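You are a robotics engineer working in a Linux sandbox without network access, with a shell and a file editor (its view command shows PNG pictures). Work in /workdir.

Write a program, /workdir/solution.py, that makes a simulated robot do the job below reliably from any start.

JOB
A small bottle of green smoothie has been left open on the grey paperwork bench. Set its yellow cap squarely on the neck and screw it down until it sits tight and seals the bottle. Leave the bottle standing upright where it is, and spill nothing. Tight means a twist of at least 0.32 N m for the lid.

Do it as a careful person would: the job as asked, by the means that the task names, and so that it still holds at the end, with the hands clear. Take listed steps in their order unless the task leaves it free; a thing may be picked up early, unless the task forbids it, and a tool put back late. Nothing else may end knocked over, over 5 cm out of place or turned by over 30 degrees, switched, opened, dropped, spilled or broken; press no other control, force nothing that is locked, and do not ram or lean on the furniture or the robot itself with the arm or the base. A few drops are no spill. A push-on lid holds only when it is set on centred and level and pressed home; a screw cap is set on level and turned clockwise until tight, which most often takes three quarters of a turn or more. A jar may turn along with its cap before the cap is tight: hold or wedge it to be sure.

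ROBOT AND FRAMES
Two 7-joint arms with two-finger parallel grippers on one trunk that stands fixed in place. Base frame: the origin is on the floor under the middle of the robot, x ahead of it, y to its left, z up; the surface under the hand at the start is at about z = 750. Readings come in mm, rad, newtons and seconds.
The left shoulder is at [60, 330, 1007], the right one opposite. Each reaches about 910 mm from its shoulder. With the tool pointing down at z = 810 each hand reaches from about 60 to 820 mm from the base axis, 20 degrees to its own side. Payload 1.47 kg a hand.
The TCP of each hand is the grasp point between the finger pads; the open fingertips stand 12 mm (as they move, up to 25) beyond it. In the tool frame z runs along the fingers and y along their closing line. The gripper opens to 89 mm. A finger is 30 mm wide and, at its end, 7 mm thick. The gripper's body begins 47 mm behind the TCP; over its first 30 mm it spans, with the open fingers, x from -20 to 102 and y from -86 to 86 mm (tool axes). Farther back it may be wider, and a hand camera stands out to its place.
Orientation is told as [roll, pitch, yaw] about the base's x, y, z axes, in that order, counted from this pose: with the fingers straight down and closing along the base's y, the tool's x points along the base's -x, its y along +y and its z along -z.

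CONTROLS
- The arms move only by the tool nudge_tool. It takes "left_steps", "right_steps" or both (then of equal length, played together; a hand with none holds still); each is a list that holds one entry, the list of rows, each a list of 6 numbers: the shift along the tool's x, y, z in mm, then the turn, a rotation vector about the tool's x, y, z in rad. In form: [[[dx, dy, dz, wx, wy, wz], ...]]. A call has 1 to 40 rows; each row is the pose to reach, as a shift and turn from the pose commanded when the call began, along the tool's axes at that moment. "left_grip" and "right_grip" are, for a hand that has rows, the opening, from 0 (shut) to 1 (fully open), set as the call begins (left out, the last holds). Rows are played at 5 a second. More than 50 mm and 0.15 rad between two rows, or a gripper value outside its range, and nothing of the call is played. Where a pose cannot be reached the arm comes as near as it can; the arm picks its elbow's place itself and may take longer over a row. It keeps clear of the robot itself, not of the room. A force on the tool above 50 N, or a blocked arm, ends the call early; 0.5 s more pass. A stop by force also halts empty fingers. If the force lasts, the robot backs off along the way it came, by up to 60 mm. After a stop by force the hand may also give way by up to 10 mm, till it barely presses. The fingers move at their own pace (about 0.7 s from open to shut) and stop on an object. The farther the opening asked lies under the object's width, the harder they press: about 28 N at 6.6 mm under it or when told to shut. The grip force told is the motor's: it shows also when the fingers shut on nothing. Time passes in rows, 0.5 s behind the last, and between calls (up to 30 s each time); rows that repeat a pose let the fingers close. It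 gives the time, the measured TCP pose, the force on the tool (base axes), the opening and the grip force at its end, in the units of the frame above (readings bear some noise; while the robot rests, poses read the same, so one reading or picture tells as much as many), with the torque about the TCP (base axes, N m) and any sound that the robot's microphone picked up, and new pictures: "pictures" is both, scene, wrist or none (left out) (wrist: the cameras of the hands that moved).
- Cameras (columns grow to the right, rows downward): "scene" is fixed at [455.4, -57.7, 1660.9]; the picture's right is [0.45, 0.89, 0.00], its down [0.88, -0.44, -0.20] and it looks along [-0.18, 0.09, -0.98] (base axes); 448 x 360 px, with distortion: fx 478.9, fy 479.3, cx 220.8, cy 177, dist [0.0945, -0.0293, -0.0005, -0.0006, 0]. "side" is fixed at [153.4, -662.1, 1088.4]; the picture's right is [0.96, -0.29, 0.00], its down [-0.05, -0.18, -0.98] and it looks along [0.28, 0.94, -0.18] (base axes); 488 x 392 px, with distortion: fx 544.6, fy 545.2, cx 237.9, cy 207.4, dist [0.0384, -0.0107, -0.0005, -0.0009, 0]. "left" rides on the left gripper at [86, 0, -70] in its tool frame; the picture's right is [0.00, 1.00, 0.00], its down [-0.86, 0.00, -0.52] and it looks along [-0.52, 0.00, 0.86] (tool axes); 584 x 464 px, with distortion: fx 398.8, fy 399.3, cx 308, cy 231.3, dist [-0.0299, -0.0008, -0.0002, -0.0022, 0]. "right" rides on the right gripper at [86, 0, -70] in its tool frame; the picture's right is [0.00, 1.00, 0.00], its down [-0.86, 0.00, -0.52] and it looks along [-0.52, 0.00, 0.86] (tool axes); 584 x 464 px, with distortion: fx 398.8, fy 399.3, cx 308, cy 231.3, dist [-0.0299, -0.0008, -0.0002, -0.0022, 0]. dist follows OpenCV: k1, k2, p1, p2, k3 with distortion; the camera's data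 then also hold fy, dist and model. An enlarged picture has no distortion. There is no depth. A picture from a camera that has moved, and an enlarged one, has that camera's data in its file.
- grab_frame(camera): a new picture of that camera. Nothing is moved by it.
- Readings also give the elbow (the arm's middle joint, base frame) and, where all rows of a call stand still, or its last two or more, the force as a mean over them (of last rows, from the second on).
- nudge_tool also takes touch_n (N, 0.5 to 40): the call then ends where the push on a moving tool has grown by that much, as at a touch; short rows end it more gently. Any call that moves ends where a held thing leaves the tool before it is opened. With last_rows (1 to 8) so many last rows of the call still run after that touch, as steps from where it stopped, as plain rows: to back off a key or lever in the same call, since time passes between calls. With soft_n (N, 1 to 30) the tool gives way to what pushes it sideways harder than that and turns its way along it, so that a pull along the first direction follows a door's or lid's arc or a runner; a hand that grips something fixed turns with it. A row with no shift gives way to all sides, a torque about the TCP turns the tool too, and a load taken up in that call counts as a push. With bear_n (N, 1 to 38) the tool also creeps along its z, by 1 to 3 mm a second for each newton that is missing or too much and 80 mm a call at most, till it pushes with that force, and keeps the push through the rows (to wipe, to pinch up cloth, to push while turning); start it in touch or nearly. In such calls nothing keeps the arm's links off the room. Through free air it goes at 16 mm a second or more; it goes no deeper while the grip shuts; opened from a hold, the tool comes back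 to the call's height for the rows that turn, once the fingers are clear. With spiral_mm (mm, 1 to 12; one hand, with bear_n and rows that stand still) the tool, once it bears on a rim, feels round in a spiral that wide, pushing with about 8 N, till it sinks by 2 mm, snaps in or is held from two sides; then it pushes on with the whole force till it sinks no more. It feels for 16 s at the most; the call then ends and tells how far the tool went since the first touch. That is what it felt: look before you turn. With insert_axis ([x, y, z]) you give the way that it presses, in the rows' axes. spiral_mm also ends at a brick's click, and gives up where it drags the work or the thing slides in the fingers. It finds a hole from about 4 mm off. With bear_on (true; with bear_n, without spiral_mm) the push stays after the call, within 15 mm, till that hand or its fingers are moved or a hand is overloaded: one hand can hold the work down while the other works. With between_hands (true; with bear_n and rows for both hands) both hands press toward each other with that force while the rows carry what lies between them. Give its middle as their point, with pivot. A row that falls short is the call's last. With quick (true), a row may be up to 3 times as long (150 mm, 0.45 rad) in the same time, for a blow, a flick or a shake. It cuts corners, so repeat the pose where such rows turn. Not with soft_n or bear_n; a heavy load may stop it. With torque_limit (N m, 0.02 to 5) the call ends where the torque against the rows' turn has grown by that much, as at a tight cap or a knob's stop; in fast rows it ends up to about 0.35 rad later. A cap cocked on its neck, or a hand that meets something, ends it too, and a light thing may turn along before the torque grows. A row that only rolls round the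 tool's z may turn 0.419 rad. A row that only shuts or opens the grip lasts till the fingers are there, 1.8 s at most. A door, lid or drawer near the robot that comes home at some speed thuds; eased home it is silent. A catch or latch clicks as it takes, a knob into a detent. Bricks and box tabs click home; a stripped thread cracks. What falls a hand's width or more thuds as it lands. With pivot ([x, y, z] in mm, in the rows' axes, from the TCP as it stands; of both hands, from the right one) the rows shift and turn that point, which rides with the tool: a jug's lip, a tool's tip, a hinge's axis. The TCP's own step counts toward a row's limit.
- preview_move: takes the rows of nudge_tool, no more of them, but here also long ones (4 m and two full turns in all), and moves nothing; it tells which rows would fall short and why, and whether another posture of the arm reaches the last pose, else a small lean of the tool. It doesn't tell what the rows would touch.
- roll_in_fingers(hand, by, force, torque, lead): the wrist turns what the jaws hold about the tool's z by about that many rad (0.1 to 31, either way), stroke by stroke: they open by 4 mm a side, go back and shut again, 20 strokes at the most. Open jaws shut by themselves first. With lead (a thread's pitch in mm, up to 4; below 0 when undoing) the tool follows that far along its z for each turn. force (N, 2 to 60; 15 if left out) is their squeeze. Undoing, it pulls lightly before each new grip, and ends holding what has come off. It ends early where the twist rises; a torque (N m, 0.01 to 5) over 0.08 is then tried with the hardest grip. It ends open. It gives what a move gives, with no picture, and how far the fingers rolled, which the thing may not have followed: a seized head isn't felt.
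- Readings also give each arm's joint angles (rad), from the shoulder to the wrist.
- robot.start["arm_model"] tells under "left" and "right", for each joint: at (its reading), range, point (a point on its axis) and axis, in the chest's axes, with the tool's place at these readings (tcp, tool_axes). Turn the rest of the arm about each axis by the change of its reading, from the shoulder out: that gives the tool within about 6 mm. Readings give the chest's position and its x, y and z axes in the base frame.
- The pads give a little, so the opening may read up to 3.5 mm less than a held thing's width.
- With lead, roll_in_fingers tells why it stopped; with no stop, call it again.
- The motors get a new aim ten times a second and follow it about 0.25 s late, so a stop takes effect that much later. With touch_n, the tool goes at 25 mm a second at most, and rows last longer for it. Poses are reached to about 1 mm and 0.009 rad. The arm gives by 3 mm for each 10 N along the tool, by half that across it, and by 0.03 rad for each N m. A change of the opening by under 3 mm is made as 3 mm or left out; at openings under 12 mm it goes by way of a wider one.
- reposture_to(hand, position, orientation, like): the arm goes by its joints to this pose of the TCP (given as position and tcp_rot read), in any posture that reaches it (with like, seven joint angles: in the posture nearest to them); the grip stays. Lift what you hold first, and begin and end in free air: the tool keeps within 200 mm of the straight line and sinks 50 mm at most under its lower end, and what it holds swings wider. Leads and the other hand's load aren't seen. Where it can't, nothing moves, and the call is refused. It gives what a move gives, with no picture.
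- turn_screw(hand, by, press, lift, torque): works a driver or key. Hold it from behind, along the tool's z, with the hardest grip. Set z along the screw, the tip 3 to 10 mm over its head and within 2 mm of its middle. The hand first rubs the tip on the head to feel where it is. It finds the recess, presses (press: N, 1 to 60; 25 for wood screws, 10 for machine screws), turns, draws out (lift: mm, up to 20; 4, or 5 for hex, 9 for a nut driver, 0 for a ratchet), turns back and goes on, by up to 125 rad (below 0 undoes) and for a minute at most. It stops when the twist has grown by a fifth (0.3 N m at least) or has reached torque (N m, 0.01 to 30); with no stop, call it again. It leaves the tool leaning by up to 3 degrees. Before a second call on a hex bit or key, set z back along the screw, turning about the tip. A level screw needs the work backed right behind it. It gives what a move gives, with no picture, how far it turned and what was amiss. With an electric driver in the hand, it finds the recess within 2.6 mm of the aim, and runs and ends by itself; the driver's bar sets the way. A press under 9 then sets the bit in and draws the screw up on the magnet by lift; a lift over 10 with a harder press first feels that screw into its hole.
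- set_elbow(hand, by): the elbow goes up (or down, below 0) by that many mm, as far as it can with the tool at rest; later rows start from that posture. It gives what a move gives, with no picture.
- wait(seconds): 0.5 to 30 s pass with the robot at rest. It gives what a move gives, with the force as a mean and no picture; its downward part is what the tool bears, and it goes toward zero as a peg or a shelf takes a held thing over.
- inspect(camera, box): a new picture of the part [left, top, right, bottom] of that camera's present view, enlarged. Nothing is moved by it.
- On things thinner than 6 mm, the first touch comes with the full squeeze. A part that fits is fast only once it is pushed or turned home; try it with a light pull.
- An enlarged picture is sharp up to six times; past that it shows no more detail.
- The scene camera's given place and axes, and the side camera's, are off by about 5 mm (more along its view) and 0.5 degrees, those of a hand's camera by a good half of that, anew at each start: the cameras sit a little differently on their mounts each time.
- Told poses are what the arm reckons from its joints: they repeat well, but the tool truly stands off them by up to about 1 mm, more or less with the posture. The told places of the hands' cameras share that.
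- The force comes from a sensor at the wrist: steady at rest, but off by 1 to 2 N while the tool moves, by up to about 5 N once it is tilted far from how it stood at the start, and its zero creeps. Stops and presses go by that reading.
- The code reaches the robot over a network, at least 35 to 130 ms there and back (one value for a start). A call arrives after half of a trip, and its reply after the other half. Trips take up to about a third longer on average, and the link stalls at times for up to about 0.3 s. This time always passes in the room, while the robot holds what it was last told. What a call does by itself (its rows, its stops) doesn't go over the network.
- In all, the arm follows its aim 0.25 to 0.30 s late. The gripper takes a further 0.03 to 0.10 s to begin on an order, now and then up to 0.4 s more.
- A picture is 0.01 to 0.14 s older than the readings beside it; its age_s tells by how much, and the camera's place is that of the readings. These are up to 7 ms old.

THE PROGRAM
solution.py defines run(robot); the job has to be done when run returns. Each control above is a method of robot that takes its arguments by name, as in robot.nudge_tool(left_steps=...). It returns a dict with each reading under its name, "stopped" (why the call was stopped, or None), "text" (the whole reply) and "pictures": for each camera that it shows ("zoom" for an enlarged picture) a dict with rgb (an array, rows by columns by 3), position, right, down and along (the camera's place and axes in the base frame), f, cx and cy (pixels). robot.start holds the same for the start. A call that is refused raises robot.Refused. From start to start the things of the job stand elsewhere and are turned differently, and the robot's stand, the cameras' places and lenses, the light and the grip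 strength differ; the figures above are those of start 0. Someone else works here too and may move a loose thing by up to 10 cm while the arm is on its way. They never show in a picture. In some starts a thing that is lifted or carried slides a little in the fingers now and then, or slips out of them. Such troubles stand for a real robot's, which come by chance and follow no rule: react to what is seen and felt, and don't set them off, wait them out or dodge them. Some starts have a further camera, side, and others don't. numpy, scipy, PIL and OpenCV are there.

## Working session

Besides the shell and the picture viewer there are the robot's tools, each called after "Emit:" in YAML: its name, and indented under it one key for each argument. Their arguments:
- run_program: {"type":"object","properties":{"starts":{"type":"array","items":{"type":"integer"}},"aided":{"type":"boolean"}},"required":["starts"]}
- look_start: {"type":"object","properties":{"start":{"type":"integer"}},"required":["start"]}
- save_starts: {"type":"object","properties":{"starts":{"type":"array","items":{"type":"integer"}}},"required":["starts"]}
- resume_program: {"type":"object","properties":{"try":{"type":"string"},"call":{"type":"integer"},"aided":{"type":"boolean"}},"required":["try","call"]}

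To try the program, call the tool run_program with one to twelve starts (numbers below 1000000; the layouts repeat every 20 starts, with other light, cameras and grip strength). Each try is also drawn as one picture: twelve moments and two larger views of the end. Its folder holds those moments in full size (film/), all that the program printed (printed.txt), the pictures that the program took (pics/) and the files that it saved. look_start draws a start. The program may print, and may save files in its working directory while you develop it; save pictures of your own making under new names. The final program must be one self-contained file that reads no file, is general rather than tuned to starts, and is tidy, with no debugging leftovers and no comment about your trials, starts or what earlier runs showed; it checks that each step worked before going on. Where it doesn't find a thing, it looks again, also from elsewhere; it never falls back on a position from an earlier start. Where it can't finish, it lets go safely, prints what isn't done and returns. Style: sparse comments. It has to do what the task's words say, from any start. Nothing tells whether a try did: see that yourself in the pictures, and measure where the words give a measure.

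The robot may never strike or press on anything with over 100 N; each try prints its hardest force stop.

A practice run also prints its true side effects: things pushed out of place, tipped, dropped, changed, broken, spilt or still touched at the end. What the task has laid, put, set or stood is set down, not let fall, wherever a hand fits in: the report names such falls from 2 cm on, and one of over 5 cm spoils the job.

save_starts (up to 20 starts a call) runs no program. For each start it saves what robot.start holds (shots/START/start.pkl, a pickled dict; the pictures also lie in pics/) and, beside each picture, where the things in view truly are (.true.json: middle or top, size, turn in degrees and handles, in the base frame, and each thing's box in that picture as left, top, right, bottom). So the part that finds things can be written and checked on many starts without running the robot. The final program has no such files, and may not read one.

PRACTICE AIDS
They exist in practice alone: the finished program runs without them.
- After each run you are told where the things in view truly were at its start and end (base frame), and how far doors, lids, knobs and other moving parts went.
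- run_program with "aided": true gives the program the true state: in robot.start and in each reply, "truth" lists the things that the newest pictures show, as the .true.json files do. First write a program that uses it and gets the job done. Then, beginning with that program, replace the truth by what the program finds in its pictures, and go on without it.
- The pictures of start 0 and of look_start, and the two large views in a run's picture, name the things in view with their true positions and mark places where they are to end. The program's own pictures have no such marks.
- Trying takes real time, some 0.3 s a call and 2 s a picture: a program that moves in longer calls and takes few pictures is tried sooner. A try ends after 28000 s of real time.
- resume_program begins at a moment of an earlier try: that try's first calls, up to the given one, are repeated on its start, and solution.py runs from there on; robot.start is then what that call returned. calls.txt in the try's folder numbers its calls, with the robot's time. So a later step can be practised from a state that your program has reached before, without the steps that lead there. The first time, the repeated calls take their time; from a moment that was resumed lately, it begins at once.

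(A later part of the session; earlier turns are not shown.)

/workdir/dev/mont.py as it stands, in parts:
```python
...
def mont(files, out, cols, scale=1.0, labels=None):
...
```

View /workdir/dev/m.png

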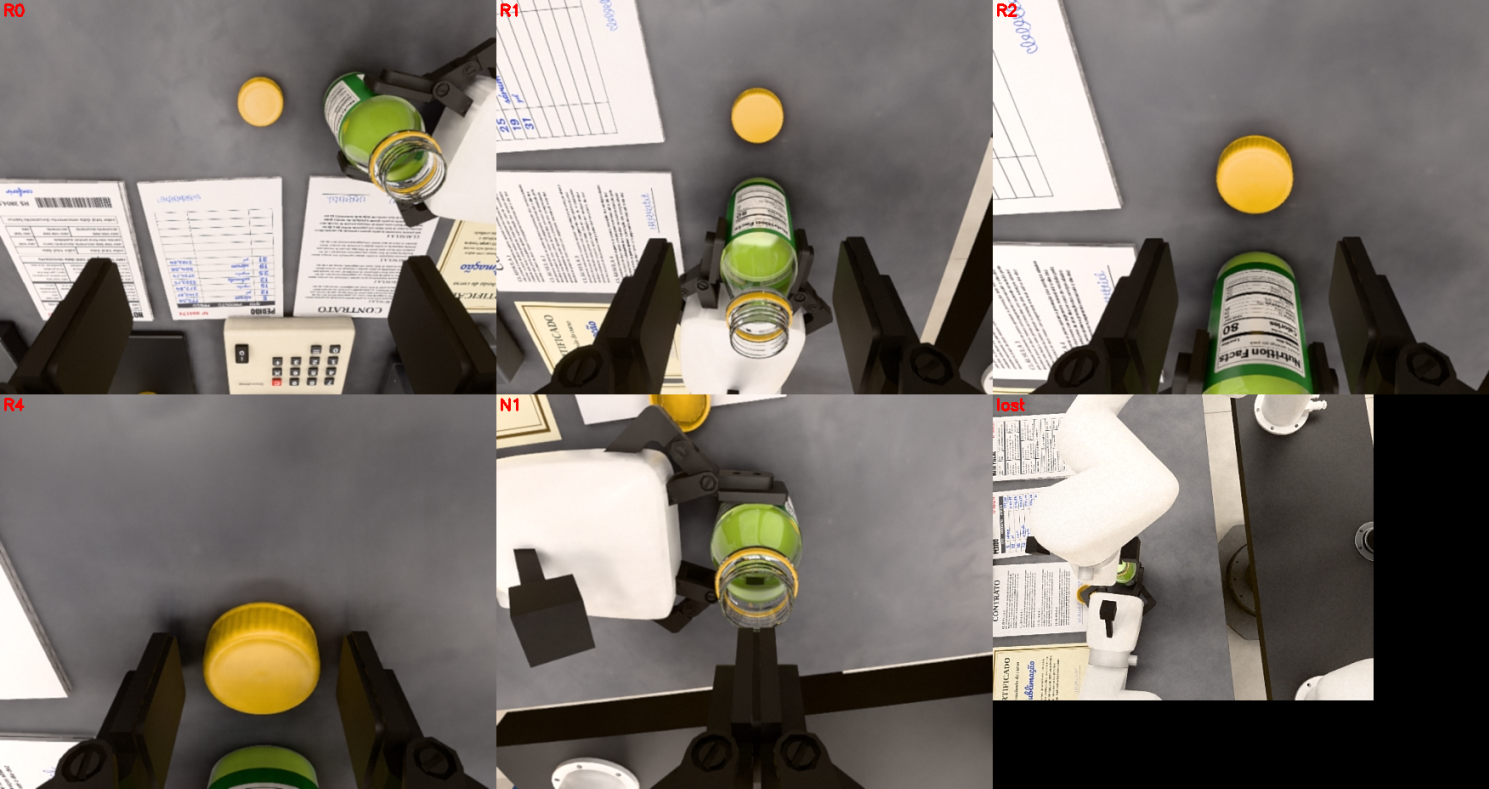

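```bash
cd /workdir; ls; ls dev runs; cat dev/a1.py
```

```text
dev
pics
runs
shots
solution.py
start0
dev:
a1.py
base.py
e1.py
e2.py
e3.py
e4.py
e5.py
e6.py
kin.py
m.png
m_left.png
m_right.png
m_scene.png
m_side.png
mont.py
z.png

runs:
002_start4
003_start4
004_start4
005_start4
006_start4
007_start4
008_start0
008_start1
008_start10
008_start2
008_start3
008_start5
008_start6
008_start7
008_start8
008_start9
import pickle, warnings
import numpy as np, cv2
from scipy.spatial.transform import Rotation
np.set_printoptions(precision=2,suppress=True,linewidth=200)
DOWN=np.diag([-1.,1,-1]); UP=np.array([0,0,1.])
def rot(v): return Rotation.from_rotvec(v).as_matrix()
def rotvec(m): return Rotation.from_matrix(m).as_rotvec()
def pointing_down(yaw): return rot(UP*yaw)@DOWN
def pointing_level(h,dip=0.04):
    z=np.array([np.cos(h)*np.cos(dip),np.sin(h)*np.cos(dip),-np.sin(dip)]); y=np.array([np.sin(h),-np.cos(h),0])
    return np.c_[np.cross(y,z),y,z]
class Link:
    def __init__(s,robot):
        s.robot=robot; s.now=robot.start; s.log=[]; s.truth={}; s.take(robot.start,'start')
    def take(s,r,name):
        if 'left_position' in r: s.now=r
        for x in r.get('truth') or []:
            if x['name'] in('lid','smoothie bottle'):
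                o=s.truth.get(x['name'])
                if o and (np.abs(np.subtract(o['centre'],x['centre'])).max()>2 or abs(o['tilt']-x['tilt'])>1):
                    print('   TRUTH',name,s.now['clock'],x['name'],o['centre'],'->',x['centre'],'tilt',x['tilt'],'L',s.now['left_position'],'R',s.now['right_position'],s.now['right_width'])
                s.truth[x['name']]=x
        ex=[l for l in r['text'].split('\n') if not l.startswith(('left','right','chest','clock','truth')) and 'changed by as much' not in l]
        if ex and name!='grab_frame': print('   TEXT',name,str(ex)[:400])
        return r
    def call(s,name,**k): return s.take(getattr(s.robot,name)(**k),name)
class Hand:
    def __init__(s,link,name):
        s.link=link; s.name=name; s.sync()
    def read(s,k): return s.link.now[f'{s.name}_{k}']
    def measured(s): return np.array(s.read('position')),Rotation.from_euler('xyz',s.read('tcp_rot')).as_matrix()@DOWN
    def sync(s): s.p,s.R=s.measured(); s.n=1
    def play(s,rows,p,R,grip=None,**k):
        k[s.name+'_steps']=[np.array(rows).tolist()]
        if grip is not None: k[s.name+'_grip']=grip/89
        r=s.link.call('nudge_tool',**k)
        mp,mR=s.measured(); e=rotvec(mR@R.T)
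        if r['stopped'] or np.linalg.norm(mp-p)>2.5 or np.linalg.norm(e)>.025:
            s.sync(); return False
        s.n=min(s.n+1,5); s.p=p+(mp-p)/s.n; s.R=rot(e/s.n)@R
        return True
    def move(s,p=None,R=None,step=35,turn=.14,hold=0,**k):
        p=s.p if p is None else np.array(p,float); R=s.R if R is None else R
        d=np.r_[s.R.T@(p-s.p),rotvec(s.R.T@R)]
        n=min(40-hold,int(max(1,np.ceil(np.linalg.norm(d[:3])/step),np.ceil(np.linalg.norm(d[3:])/turn))))
        return s.play([d*min(i+1,n)/n for i in range(n+hold)],p,R,**k)
    def spin(s,a,rate=.35,**k):
        n=int(np.ceil(abs(a)/rate))
        return s.play([[0,0,0,0,0,a*(i+1)/n] for i in range(n)],s.p,s.R@rot(UP*a),**k)
    def snap(s,tag,cam=None):
        cam=cam or s.name
        r=s.link.call('grab_frame',camera=cam); pic=r['pictures'][cam]
        s.link.log.append(dict(tag=tag,cam=cam,pic=pic,p=s.p.copy(),R=s.R.copy(),r={k:v for k,v in s.link.now.items() if k not in('pictures','truth')},truth=dict(s.link.truth)))
        return pic
    def show(s,t): print(t,s.name,s.link.now['clock'],*[s.read(k) for k in('position','tcp_rot','contact_force','wrist_torque','width','gripper_force')],s.read('joint angles')[6])
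def box_gap(q,x0,x1,y):
    return np.hypot(max(x0-q[0],q[0]-x1,0),max(abs(q[1])-y,0))
def room(C,yaw,obst):
    R=pointing_down(yaw)[:2,:2]; g=[]
    for P,r in obst:
        q=R.T@(P-C); g.append(min(box_gap(q,-20,20,70),box_gap(q,-33,33,47),box_gap(q,0,112,18))-r)
    return min(g)
def run(robot):
    k=Link(robot)
    try: go(k)
    finally: pickle.dump(k.log,open('log.pkl','wb'))
def go(k):
    L,Rh=Hand(k,'left'),Hand(k,'right')
    bot=lambda: np.array(k.truth['smoothie bottle']['centre'][:2]); cap=lambda: np.array(k.truth['lid']['centre'][:2])
    B=bot(); hd=np.radians(np.interp(B[0],[300,500],[-118,-95])); R=pointing_level(hd); z=np.array([np.cos(hd),np.sin(hd)])
    k.call('reposture_to',hand='left',position=[*(B-z*170),970.],orientation=Rotation.from_matrix(R@DOWN).as_euler('xyz').tolist(),like=[0,.6,0,2.25,1.45,1.5,-2.85]); L.sync(); L.show('posture')
    for s,h,tag in ((170,970,'L1'),(120,860,'L2'),(60,820,'L3'),(5,820,'L4')):
        for _ in range(3):
            B=bot()
            if tag!='L1': L.move([*(B-z*s),h],R,step=30 if s>10 else 12)
            L.snap(tag)
            if np.abs(bot()-B).max()<4: break
    L.show('around'); L.move(grip=60,hold=1); L.move(grip=0,hold=3); L.show('held'); L.snap('L5'); B=bot()
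    C=cap(); Rh.move([*C,990],pointing_down(0)); Rh.snap('R0')
    for _ in range(3):
        C=cap(); obst=[(B,28)]+[(B-z*s,r) for s,r in((0,45),(50,72),(100,55),(160,55),(230,60))]
        q7=Rh.read('joint angles')[6]; yaw0=np.arctan2(-Rh.R[1,0],-Rh.R[0,0])
        c=[(min(room(C,yaw0-a,obst),20)-abs(a),a) for a in np.arange(-2.75-q7,3.2-q7,.1)]; sc,a=max(c); print('yaw turn',a,room(C,yaw0-a,obst),np.linalg.norm(C-B))
        if abs(a)>.05: Rh.spin(a)
        R=pointing_down(yaw0-a if abs(a)>.05 else yaw0)
        if _==0:
            r=k.robot.preview_move(right_steps=[[[0,0,200,0,0,0],[0,0,200,0,0,-1.5]]]); print(r['text'][-600:],[x for x in r if not x.startswith(('left','right'))])
        for h,tag in ((950,'R1'),(850,'R2'),(795,'R3'),(778,'R4')):
            Rh.move([*C,h],R,grip=56,step=30 if h>780 else 6); Rh.snap(tag)
            if np.abs(cap()-C).max()>4: break
        else: break
        Rh.move([*C,990]); Rh.move([*cap(),990])
    Rh.show('at cap'); Rh.move(grip=0,hold=3); Rh.snap('G0'); Rh.show('gripped')
    def held(tag):
        Rh.snap(tag); t=k.truth['lid']; print(tag,'in hand',Rh.R.T@(t['centre']-Rh.p),t['tilt'],Rh.read('width')); return Rh.read('width')>30
    Rh.move([*C,960]); 
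    if not held('G1'): Rh.snap('lost','scene'); return
    q7=Rh.read('joint angles')[6]
    if q7>-2.2: Rh.spin(-2.5-q7)
    R=pointing_down(np.arctan2(-Rh.R[1,0],-Rh.R[0,0]))
    Rh.move([*B,960],R)
    if not held('N1'): Rh.snap('lost','scene'); return
    Rh.move([*B,938],R,step=10)
    if not held('N2'): Rh.snap('lost','scene'); return
    L.snap('N2L')
    Rh.move([*B,910],R,step=2,touch_n=3); Rh.show('touch')
    if Rh.p[2]>921: Rh.move(hold=3,bear_n=8,spiral_mm=4); Rh.sync(); Rh.show('spiral')
    held('S'); L.snap('SL')
    tot=0
    for i in range(40):
        T=Rh.read('wrist_torque')[2] if i else 0
        a=min(.5,max(.06,3.9-tot)) if T<.08 else .08
        if T<.08 and tot>=3.9: a=.2
        Rh.play([[0,0,0,0,0,a/2]]+[[0,0,0,0,0,a]]*3,Rh.p,Rh.R@rot(UP*a),bear_n=6); tot+=a
        print('turn %.2f'%tot,Rh.read('position'),Rh.read('contact_force'),Rh.read('wrist_torque')[2],Rh.read('gripper_force'),Rh.read('joint angles')[6])
        if Rh.read('wrist_torque')[2]>.52 or tot>5.4: break
    L.snap('TL'); print(k.truth)
    Rh.move(grip=60,hold=2); Rh.sync(); Rh.move(Rh.p+UP*80); Rh.snap('E')
    L.move(grip=89,hold=3); L.move(L.p-np.r_[z,0]*100); L.snap('EL')
```

```bash
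cd /workdir; cat dev/mont.py; cat dev/kin.py; nproc; python3 -c "import cv2,scipy,numpy;print(cv2.__version__,scipy.__version__,numpy.__version__)"; cat shots/0/pics/000_scene.true.json | head -80
```

```text
import sys, cv2, numpy as np
def mont(files, out, cols, scale=1.0, labels=None):
    ims=[cv2.imread(f) if isinstance(f,str) else f for f in files]
    h=max(i.shape[0] for i in ims); w=max(i.shape[1] for i in ims)
    rows=(len(ims)+cols-1)//cols
    M=np.zeros((rows*h,cols*w,3),np.uint8)
    for k,i in enumerate(ims):
        r,c=divmod(k,cols); i=i.copy()
        cv2.putText(i,str(labels[k] if labels else k),(4,18),0,0.6,(0,0,255),2)
        M[r*h:r*h+i.shape[0],c*w:c*w+i.shape[1]]=i
    if scale!=1: M=cv2.resize(M,None,fx=scale,fy=scale,interpolation=cv2.INTER_AREA if scale<1 else cv2.INTER_CUBIC)
    cv2.imwrite(out,M)
if __name__=='__main__':
    mont(sys.argv[4:],sys.argv[1],int(sys.argv[2]),float(sys.argv[3]),[f.split('/')[-1][:-4] for f in sys.argv[4:]])
import pickle, numpy as np
from scipy.spatial.transform import Rotation as Ro
from scipy.optimize import least_squares
class Arm:
    def __init__(s,start,h):
        m=start['arm_model'][h]; s.m=m
        s.at=np.array(m['at']); s.rng=np.array(m['range']); s.pt=np.array(m['point'])+start['chest position']; s.ax=np.array(m['axis'])
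        s.ax/=np.linalg.norm(s.ax,axis=1)[:,None]
        s.tcp=np.array(m['tcp'])+start['chest position']; s.R=np.array(m['tool_axes']).T
    def fk(s,q):
        R=np.eye(3); t=np.zeros(3); pts=[]
        for i in range(7):
            pts.append(R@s.pt[i]+t)
            r=Ro.from_rotvec(s.ax[i]*(q[i]-s.at[i])).as_matrix()
            t=R@(s.pt[i]-r@s.pt[i])+t; R=R@r
        return R@s.tcp+t,R@s.R,np.array(pts)
    def ik(s,p,R,q0,w=0.002):
        def f(q):
            a,b,_=s.fk(q); return np.r_[(a-p)/100,Ro.from_matrix(b@R.T).as_rotvec(),w*(q-q0)]
        r=least_squares(f,np.clip(q0,s.rng[:,0]+.01,s.rng[:,1]-.01),bounds=(s.rng[:,0],s.rng[:,1]))
        return r.x,np.linalg.norm(r.fun[:6])
def side(head,tilt=0):
    z=np.array([np.cos(head)*np.cos(tilt),np.sin(head)*np.cos(tilt),-np.sin(tilt)])
    y=np.array([np.sin(head),-np.cos(head),0]); x=np.cross(y,z)
    return np.c_[x,y,z]
if __name__=='__main__':
    np.set_printoptions(precision=2,suppress=True,linewidth=200)
    st=pickle.load(open('shots/0/start.pkl','rb')); A=Arm(st,'left')
    print(side(-np.pi/2))
    for b in ((420,50),(300,90),(500,-20),(385,185)):
      for hd in (-60,-75,-90,-105):
        R=side(np.radians(hd),0.05); p=np.array([*b,820.])
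        sols=[]
        rs=np.random.RandomState(0)
        for k in range(12):
            q0=np.array([0.2,0.3,0,2.3,0,1,0])+rs.randn(7)*[.6,.4,.6,.3,1.5,.8,2]
            q,e=A.ik(p,R,q0)
            if e<1e-3: sols.append(q)
        print(b,hd,len(sols))
        for q in sols[:3]:
            pts=A.fk(q)[2]; print('   ',q,pts[3].round(),pts[5].round())
2
4.12.0 1.16.1 2.3.5
{"time_s": 0.0, "things": [{"name": "smoothie bottle", "centre": [485.0, 32.0, 824.0], "size": [56.0, 56.0, 148.0], "yaw": -87.0, "tilt": 0, "foot_top_z": [750.0, 898.0], "box": [257, 253, 295, 288]}, {"name": "lid", "centre": [440.0, -60.0, 757.0], "size": [41.0, 41.0, 15.0], "yaw": 180.0, "tilt": 0, "foot_top_z": [750.0, 765.0], "box": [206, 260, 228, 283]}, {"name": "set of invoices", "centre": [625.0, -280.0, 756.0], "size": [149.0, 211.0, 4.0], "yaw": -90.0, "tilt": 0, "foot_top_z": [754.0, 758.0], "box": [144, 351, 168, 361]}, {"name": "set of invoices", "centre": [625.0, -280.0, 752.0], "size": [149.0, 211.0, 4.0], "yaw": -92.0, "tilt": 0, "foot_top_z": [750.0, 754.0], "box": [163, 351, 170, 361]}, {"name": "set of order forms", "centre": [625.0, -110.0, 752.0], "size": [149.0, 211.0, 4.0], "yaw": -88.0, "tilt": 0, "foot_top_z": [750.0, 754.0], "box": [173, 306, 275, 361]}]}
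```

```bash
cd /workdir; cat > dev/v0.py <<'E'
import pickle,sys,cv2,numpy as np
sys.path.insert(0,'dev'); from mont import mont
L=pickle.load(open(sys.argv[1],'rb'))
mont([x['pic']['rgb'][...,::-1].copy() for x in L],'dev/m.png',5,0.65,[x['tag'] for x in L])
print([(x['tag']) for x in L])
E
python3 dev/v0.py runs/008_start0/log.pkl
```

```text
['L1', 'L2', 'L3', 'L4', 'L5', 'R0', 'R1', 'R2', 'R3', 'R4', 'G0', 'G1', 'N1', 'N2', 'N2L', 'S', 'SL', 'TL', 'E', 'EL']
```

View /workdir/dev/m.png

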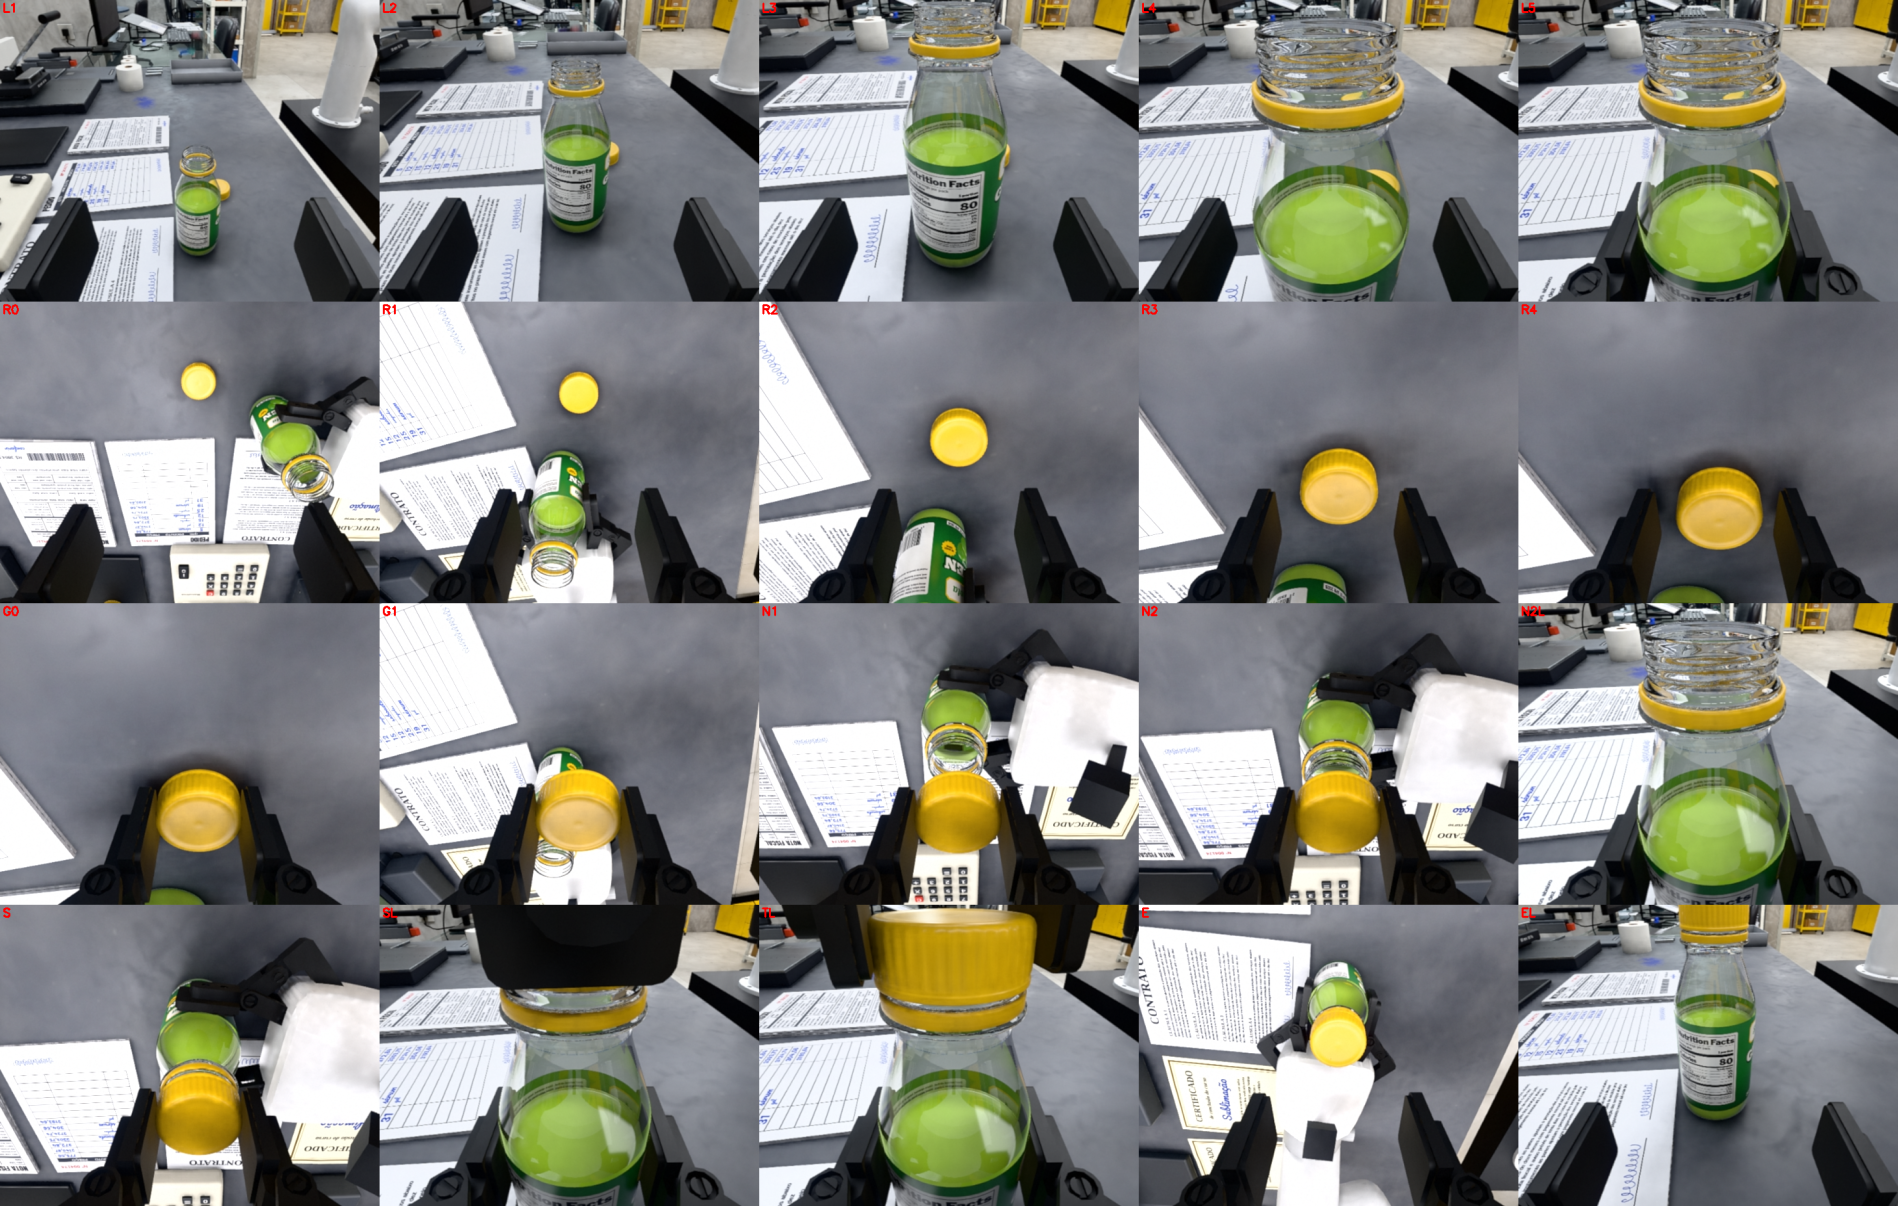

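```bash
cd /workdir; cat > dev/v1.py <<'E'
import pickle,sys,cv2,json,numpy as np
sys.path.insert(0,'dev'); from mont import mont
np.set_printoptions(precision=2,suppress=True,linewidth=200)
def bal(rgb):
    f=rgb.astype(np.float32); mx=f.max(2); mn=f.min(2)
    m=(mx-mn<.35*mx)&(mx>35)&(mx<235)
    g=np.median(f[m]/f[m].mean(1,keepdims=True),0)
    return f/g,g
def proj(p,P):
    R=np.array([p['right'],p['down'],p['along']]); q=(np.atleast_2d(P)-p['position'])@R.T
    K=np.array([[p['f'],0,p['cx']],[0,p['fy'],p['cy']],[0,0,1]])
    return cv2.projectPoints(q,np.zeros(3),np.zeros(3),K,np.array(p['dist'],float))[0][:,0]
ims=[]
for s in range(20):
    st=pickle.load(open(f'shots/{s}/start.pkl','rb'))
    T={}
    for c in ('scene','right','left','side'):
        for t in json.load(open(f'shots/{s}/pics/000_{c}.true.json'))['things']: T[t['name']]=t
    p=st['pictures']['scene']; f,g=bal(p['rgb']); hsv=cv2.cvtColor(f/255,cv2.COLOR_RGB2HSV)
    B=np.array(T['smoothie bottle']['centre']); C=np.array(T['lid']['centre'])
    u=proj(p,[[*C[:2],765],[*B[:2],842]]).round().astype(int)
    print(s,B,C,T['lid']['foot_top_z'],g,[np.median(hsv[v-2:v+3,x-2:x+3].reshape(-1,3),0) for x,v in u],st['chest position'],st['left_position'],st['right_position'])
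    ims.append(p['rgb'][...,::-1].copy())
mont(ims,'dev/m.png',5,0.85)
print(st['arm_model']['right']['range'])
E
python3 dev/v1.py
```

```text
0 [485.  32. 824.] [440. -60. 757.] [750.0, 765.0] [0.95 0.99 1.06] [array([40.44,  0.53,  1.02], dtype=float32), array([74.78,  0.72,  0.78], dtype=float32)] [-0.0, -0.1, 1006.9] [346.6, 181.7, 1119.6] [411.1, -212.1, 1090.5]
1 [442.  24. 824.] [440. -60. 757.] [750.0, 765.0] [1.06 0.99 0.95] [array([43.49,  0.47,  0.76], dtype=float32), array([66.33,  0.58,  0.69], dtype=float32)] [0.2, 0.1, 1007.1] [431.5, 168.0, 1031.2] [409.8, -213.9, 1038.7]
2 [418.   9. 824.] [ 440. -110.  757.] [750.0, 765.0] [1.05 0.99 0.95] [array([51.65,  0.52,  0.95], dtype=float32), array([85.56,  0.2 ,  1.01], dtype=float32)] [0.1, -0.1, 1007.1] [367.8, 133.2, 1115.9] [439.4, -220.8, 1123.3]
3 [435.  79. 824.] [440. -60. 757.] [750.0, 765.0] [0.96 0.98 1.06] [array([41.3 ,  0.57,  0.98], dtype=float32), array([57.56,  0.51,  0.6 ], dtype=float32)] [-0.0, 0.1, 1007.0] [393.1, 245.1, 1111.3] [433.6, -162.5, 1037.4]
4 [449.  66. 824.] [ 440. -110.  757.] [750.0, 765.0] [1.07 1.01 0.92] [array([59.43,  0.37,  0.93], dtype=float32), array([76.04,  0.77,  0.82], dtype=float32)] [-0.2, -0.1, 1007.2] [422.4, 190.5, 1077.6] [370.1, -128.1, 1123.6]
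5 [493. -16. 824.] [ 490. -110.  757.] [750.0, 765.0] [0.95 0.99 1.07] [array([44.14,  0.51,  1.05], dtype=float32), array([75.06,  0.69,  0.9 ], dtype=float32)] [0.0, 0.1, 1007.2] [379.0, 97.0, 1133.6] [329.7, -212.1, 1138.6]
6 [392. -26. 824.] [ 440. -110.  757.] [750.0, 765.0] [1.   0.99 1.01] [array([42.55,  0.59,  0.98], dtype=float32), array([74.93,  0.78,  0.7 ], dtype=float32)] [0.0, -0.1, 1006.8] [370.7, 125.9, 1120.7] [322.3, -222.9, 1134.5]
7 [377.  83. 824.] [440. -60. 757.] [750.0, 765.0] [0.98 1.   1.01] [array([42.11,  0.57,  0.91], dtype=float32), array([75.29,  0.79,  0.6 ], dtype=float32)] [0.0, 0.1, 1007.0] [351.0, 173.7, 1127.2] [376.4, -107.4, 1117.2]
8 [443.  46. 824.] [440. -60. 757.] [750.0, 765.0] [1.09 0.99 0.91] [array([42.73,  0.4 ,  0.92], dtype=float32), array([77.53,  0.72,  0.84], dtype=float32)] [0.0, -0.0, 1007.1] [406.8, 221.2, 1034.1] [437.7, -150.6, 1045.9]
9 [491.  79. 824.] [490. -60. 757.] [750.0, 765.0] [0.96 1.01 1.03] [array([39.32,  0.46,  1.02], dtype=float32), array([75.18,  0.71,  0.83], dtype=float32)] [-0.1, 0.0, 1006.9] [342.6, 189.2, 1135.1] [374.2, -114.1, 1120.1]
10 [353.  42. 824.] [ 390. -110.  757.] [750.0, 765.0] [1.01 0.98 1.01] [array([43.19,  0.57,  0.99], dtype=float32), array([75.8 ,  0.77,  0.73], dtype=float32)] [0.0, 0.1, 1007.0] [368.7, 132.5, 1073.3] [417.4, -200.2, 1049.6]
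11 [384. 162. 824.] [440. -60. 757.] [750.0, 765.0] [1.08 0.98 0.94] [array([45.94,  0.79,  0.89], dtype=float32), array([75.71,  0.78,  0.65], dtype=float32)] [-0.1, 0.1, 1007.0] [425.1, 245.9, 1070.1] [459.7, -54.2, 1039.2]
12 [491.  32. 824.] [490. -60. 757.] [750.0, 765.0] [1.01 0.99 1.01] [array([42.29,  0.54,  0.97], dtype=float32), array([75.51,  0.77,  0.7 ], dtype=float32)] [0.1, -0.1, 1007.0] [410.4, 213.0, 1036.8] [419.9, -193.8, 1059.4]
13 [299.  86. 824.] [390. -60. 757.] [750.0, 765.0] [1.01 0.99 1.  ] [array([42.32,  0.54,  0.94], dtype=float32), array([60.44,  0.7 ,  0.54], dtype=float32)] [-0.0, 0.1, 1007.0] [385.6, 255.4, 1052.1] [383.4, -79.1, 1125.2]
14 [381.  17. 824.] [390. -60. 757.] [750.0, 765.0] [1.05 0.99 0.96] [array([45.3 ,  0.55,  0.96], dtype=float32), array([80.22,  0.52,  0.8 ], dtype=float32)] [0.1, 0.1, 1007.0] [429.8, 172.4, 1033.9] [357.6, -159.1, 1114.9]
15 [381.  35. 824.] [440. -60. 757.] [750.0, 765.0] [1.04 1.   0.97] [array([42.48,  0.55,  0.85], dtype=float32), array([74.5 ,  0.74,  0.56], dtype=float32)] [-0.0, -0.1, 1007.0] [359.1, 156.0, 1121.0] [367.7, -133.4, 1076.6]
16 [386. 184. 824.] [490. -10. 757.] [750.0, 765.0] [0.96 0.99 1.06] [array([39.89,  0.48,  0.98], dtype=float32), array([74.27,  0.76,  0.67], dtype=float32)] [0.0, 0.1, 1006.9] [426.8, 399.3, 1099.4] [383.5, -78.8, 1065.5]
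17 [459. 131. 824.] [440. -60. 757.] [750.0, 765.0] [1. 1. 1.] [array([42.28,  0.57,  0.93], dtype=float32), array([74.35,  0.82,  0.61], dtype=float32)] [-0.1, -0.1, 1007.0] [388.9, 250.1, 1048.6] [385.4, -70.0, 1099.3]
18 [497. 119. 824.] [490. -10. 757.] [750.0, 765.0] [0.97 1.   1.03] [array([43.66,  0.75,  0.77], dtype=float32), array([74.82,  0.79,  0.54], dtype=float32)] [-0.0, -0.0, 1006.9] [368.0, 279.3, 1138.9] [455.7, -81.1, 1032.2]
19 [341.  61. 824.] [ 440. -110.  757.] [750.0, 765.0] [1.06 1.01 0.93] [array([42.85,  0.55,  0.89], dtype=float32), array([75.88,  0.78,  0.65], dtype=float32)] [-0.1, 0.1, 1007.0] [421.3, 193.3, 1064.6] [371.4, -126.0, 1118.0]
[[-3.05433, 3.05433], [-2.02458, 2.05949], [-3.05433, 3.05433], [-0.05236, 3.15905], [-3.05433, 3.05433], [-1.65806, 3.10669], [-3.05433, 3.05433]]
```

View /workdir/dev/m.png

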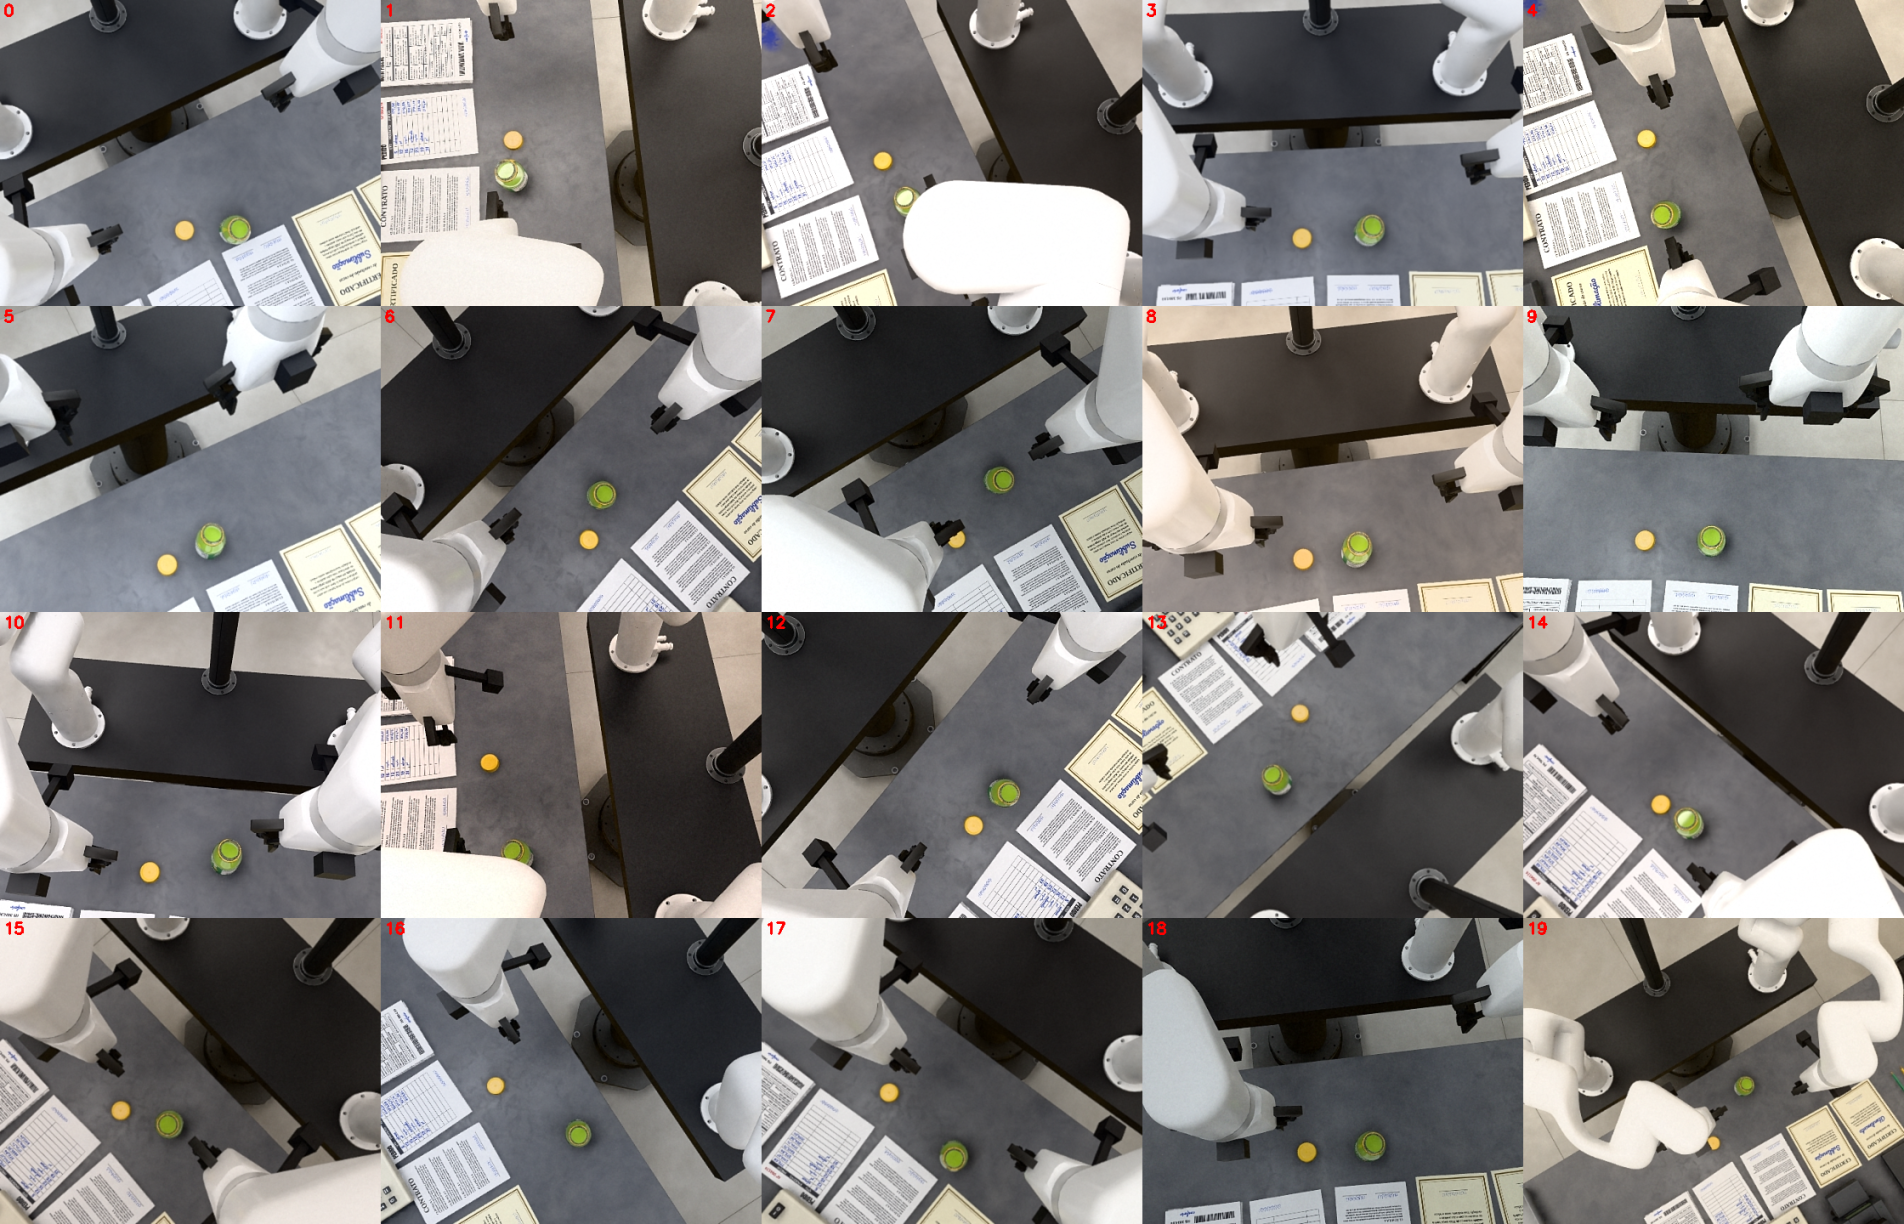

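```bash
cd /workdir; cat > dev/v2.py <<'E'
import pickle,sys,cv2,numpy as np
sys.path.insert(0,'dev'); from mont import mont
L={x['tag']:x for x in pickle.load(open('runs/008_start0/log.pkl','rb'))}
M={x['tag']:x for x in pickle.load(open('runs/008_start7/log.pkl','rb'))}
def crop(D,t,x,y,w,h,s): return cv2.resize(D[t]['pic']['rgb'][y:y+h,x:x+w,::-1],None,fx=s,fy=s,interpolation=cv2.INTER_CUBIC)
mont([crop(L,'TL',140,0,320,230,2),crop(L,'G0',200,235,213,153,3),crop(L,'N1',220,130,160,115+20,4)[:460],crop(M,'TL',140,0,320,230,2),crop(M,'N2',200,190,213,200,3)[:600],crop(M,'L3',200,0,213,153,3)],'dev/m.png',3,1)
E
python3 dev/v2.py
```

```text
(no output)
```

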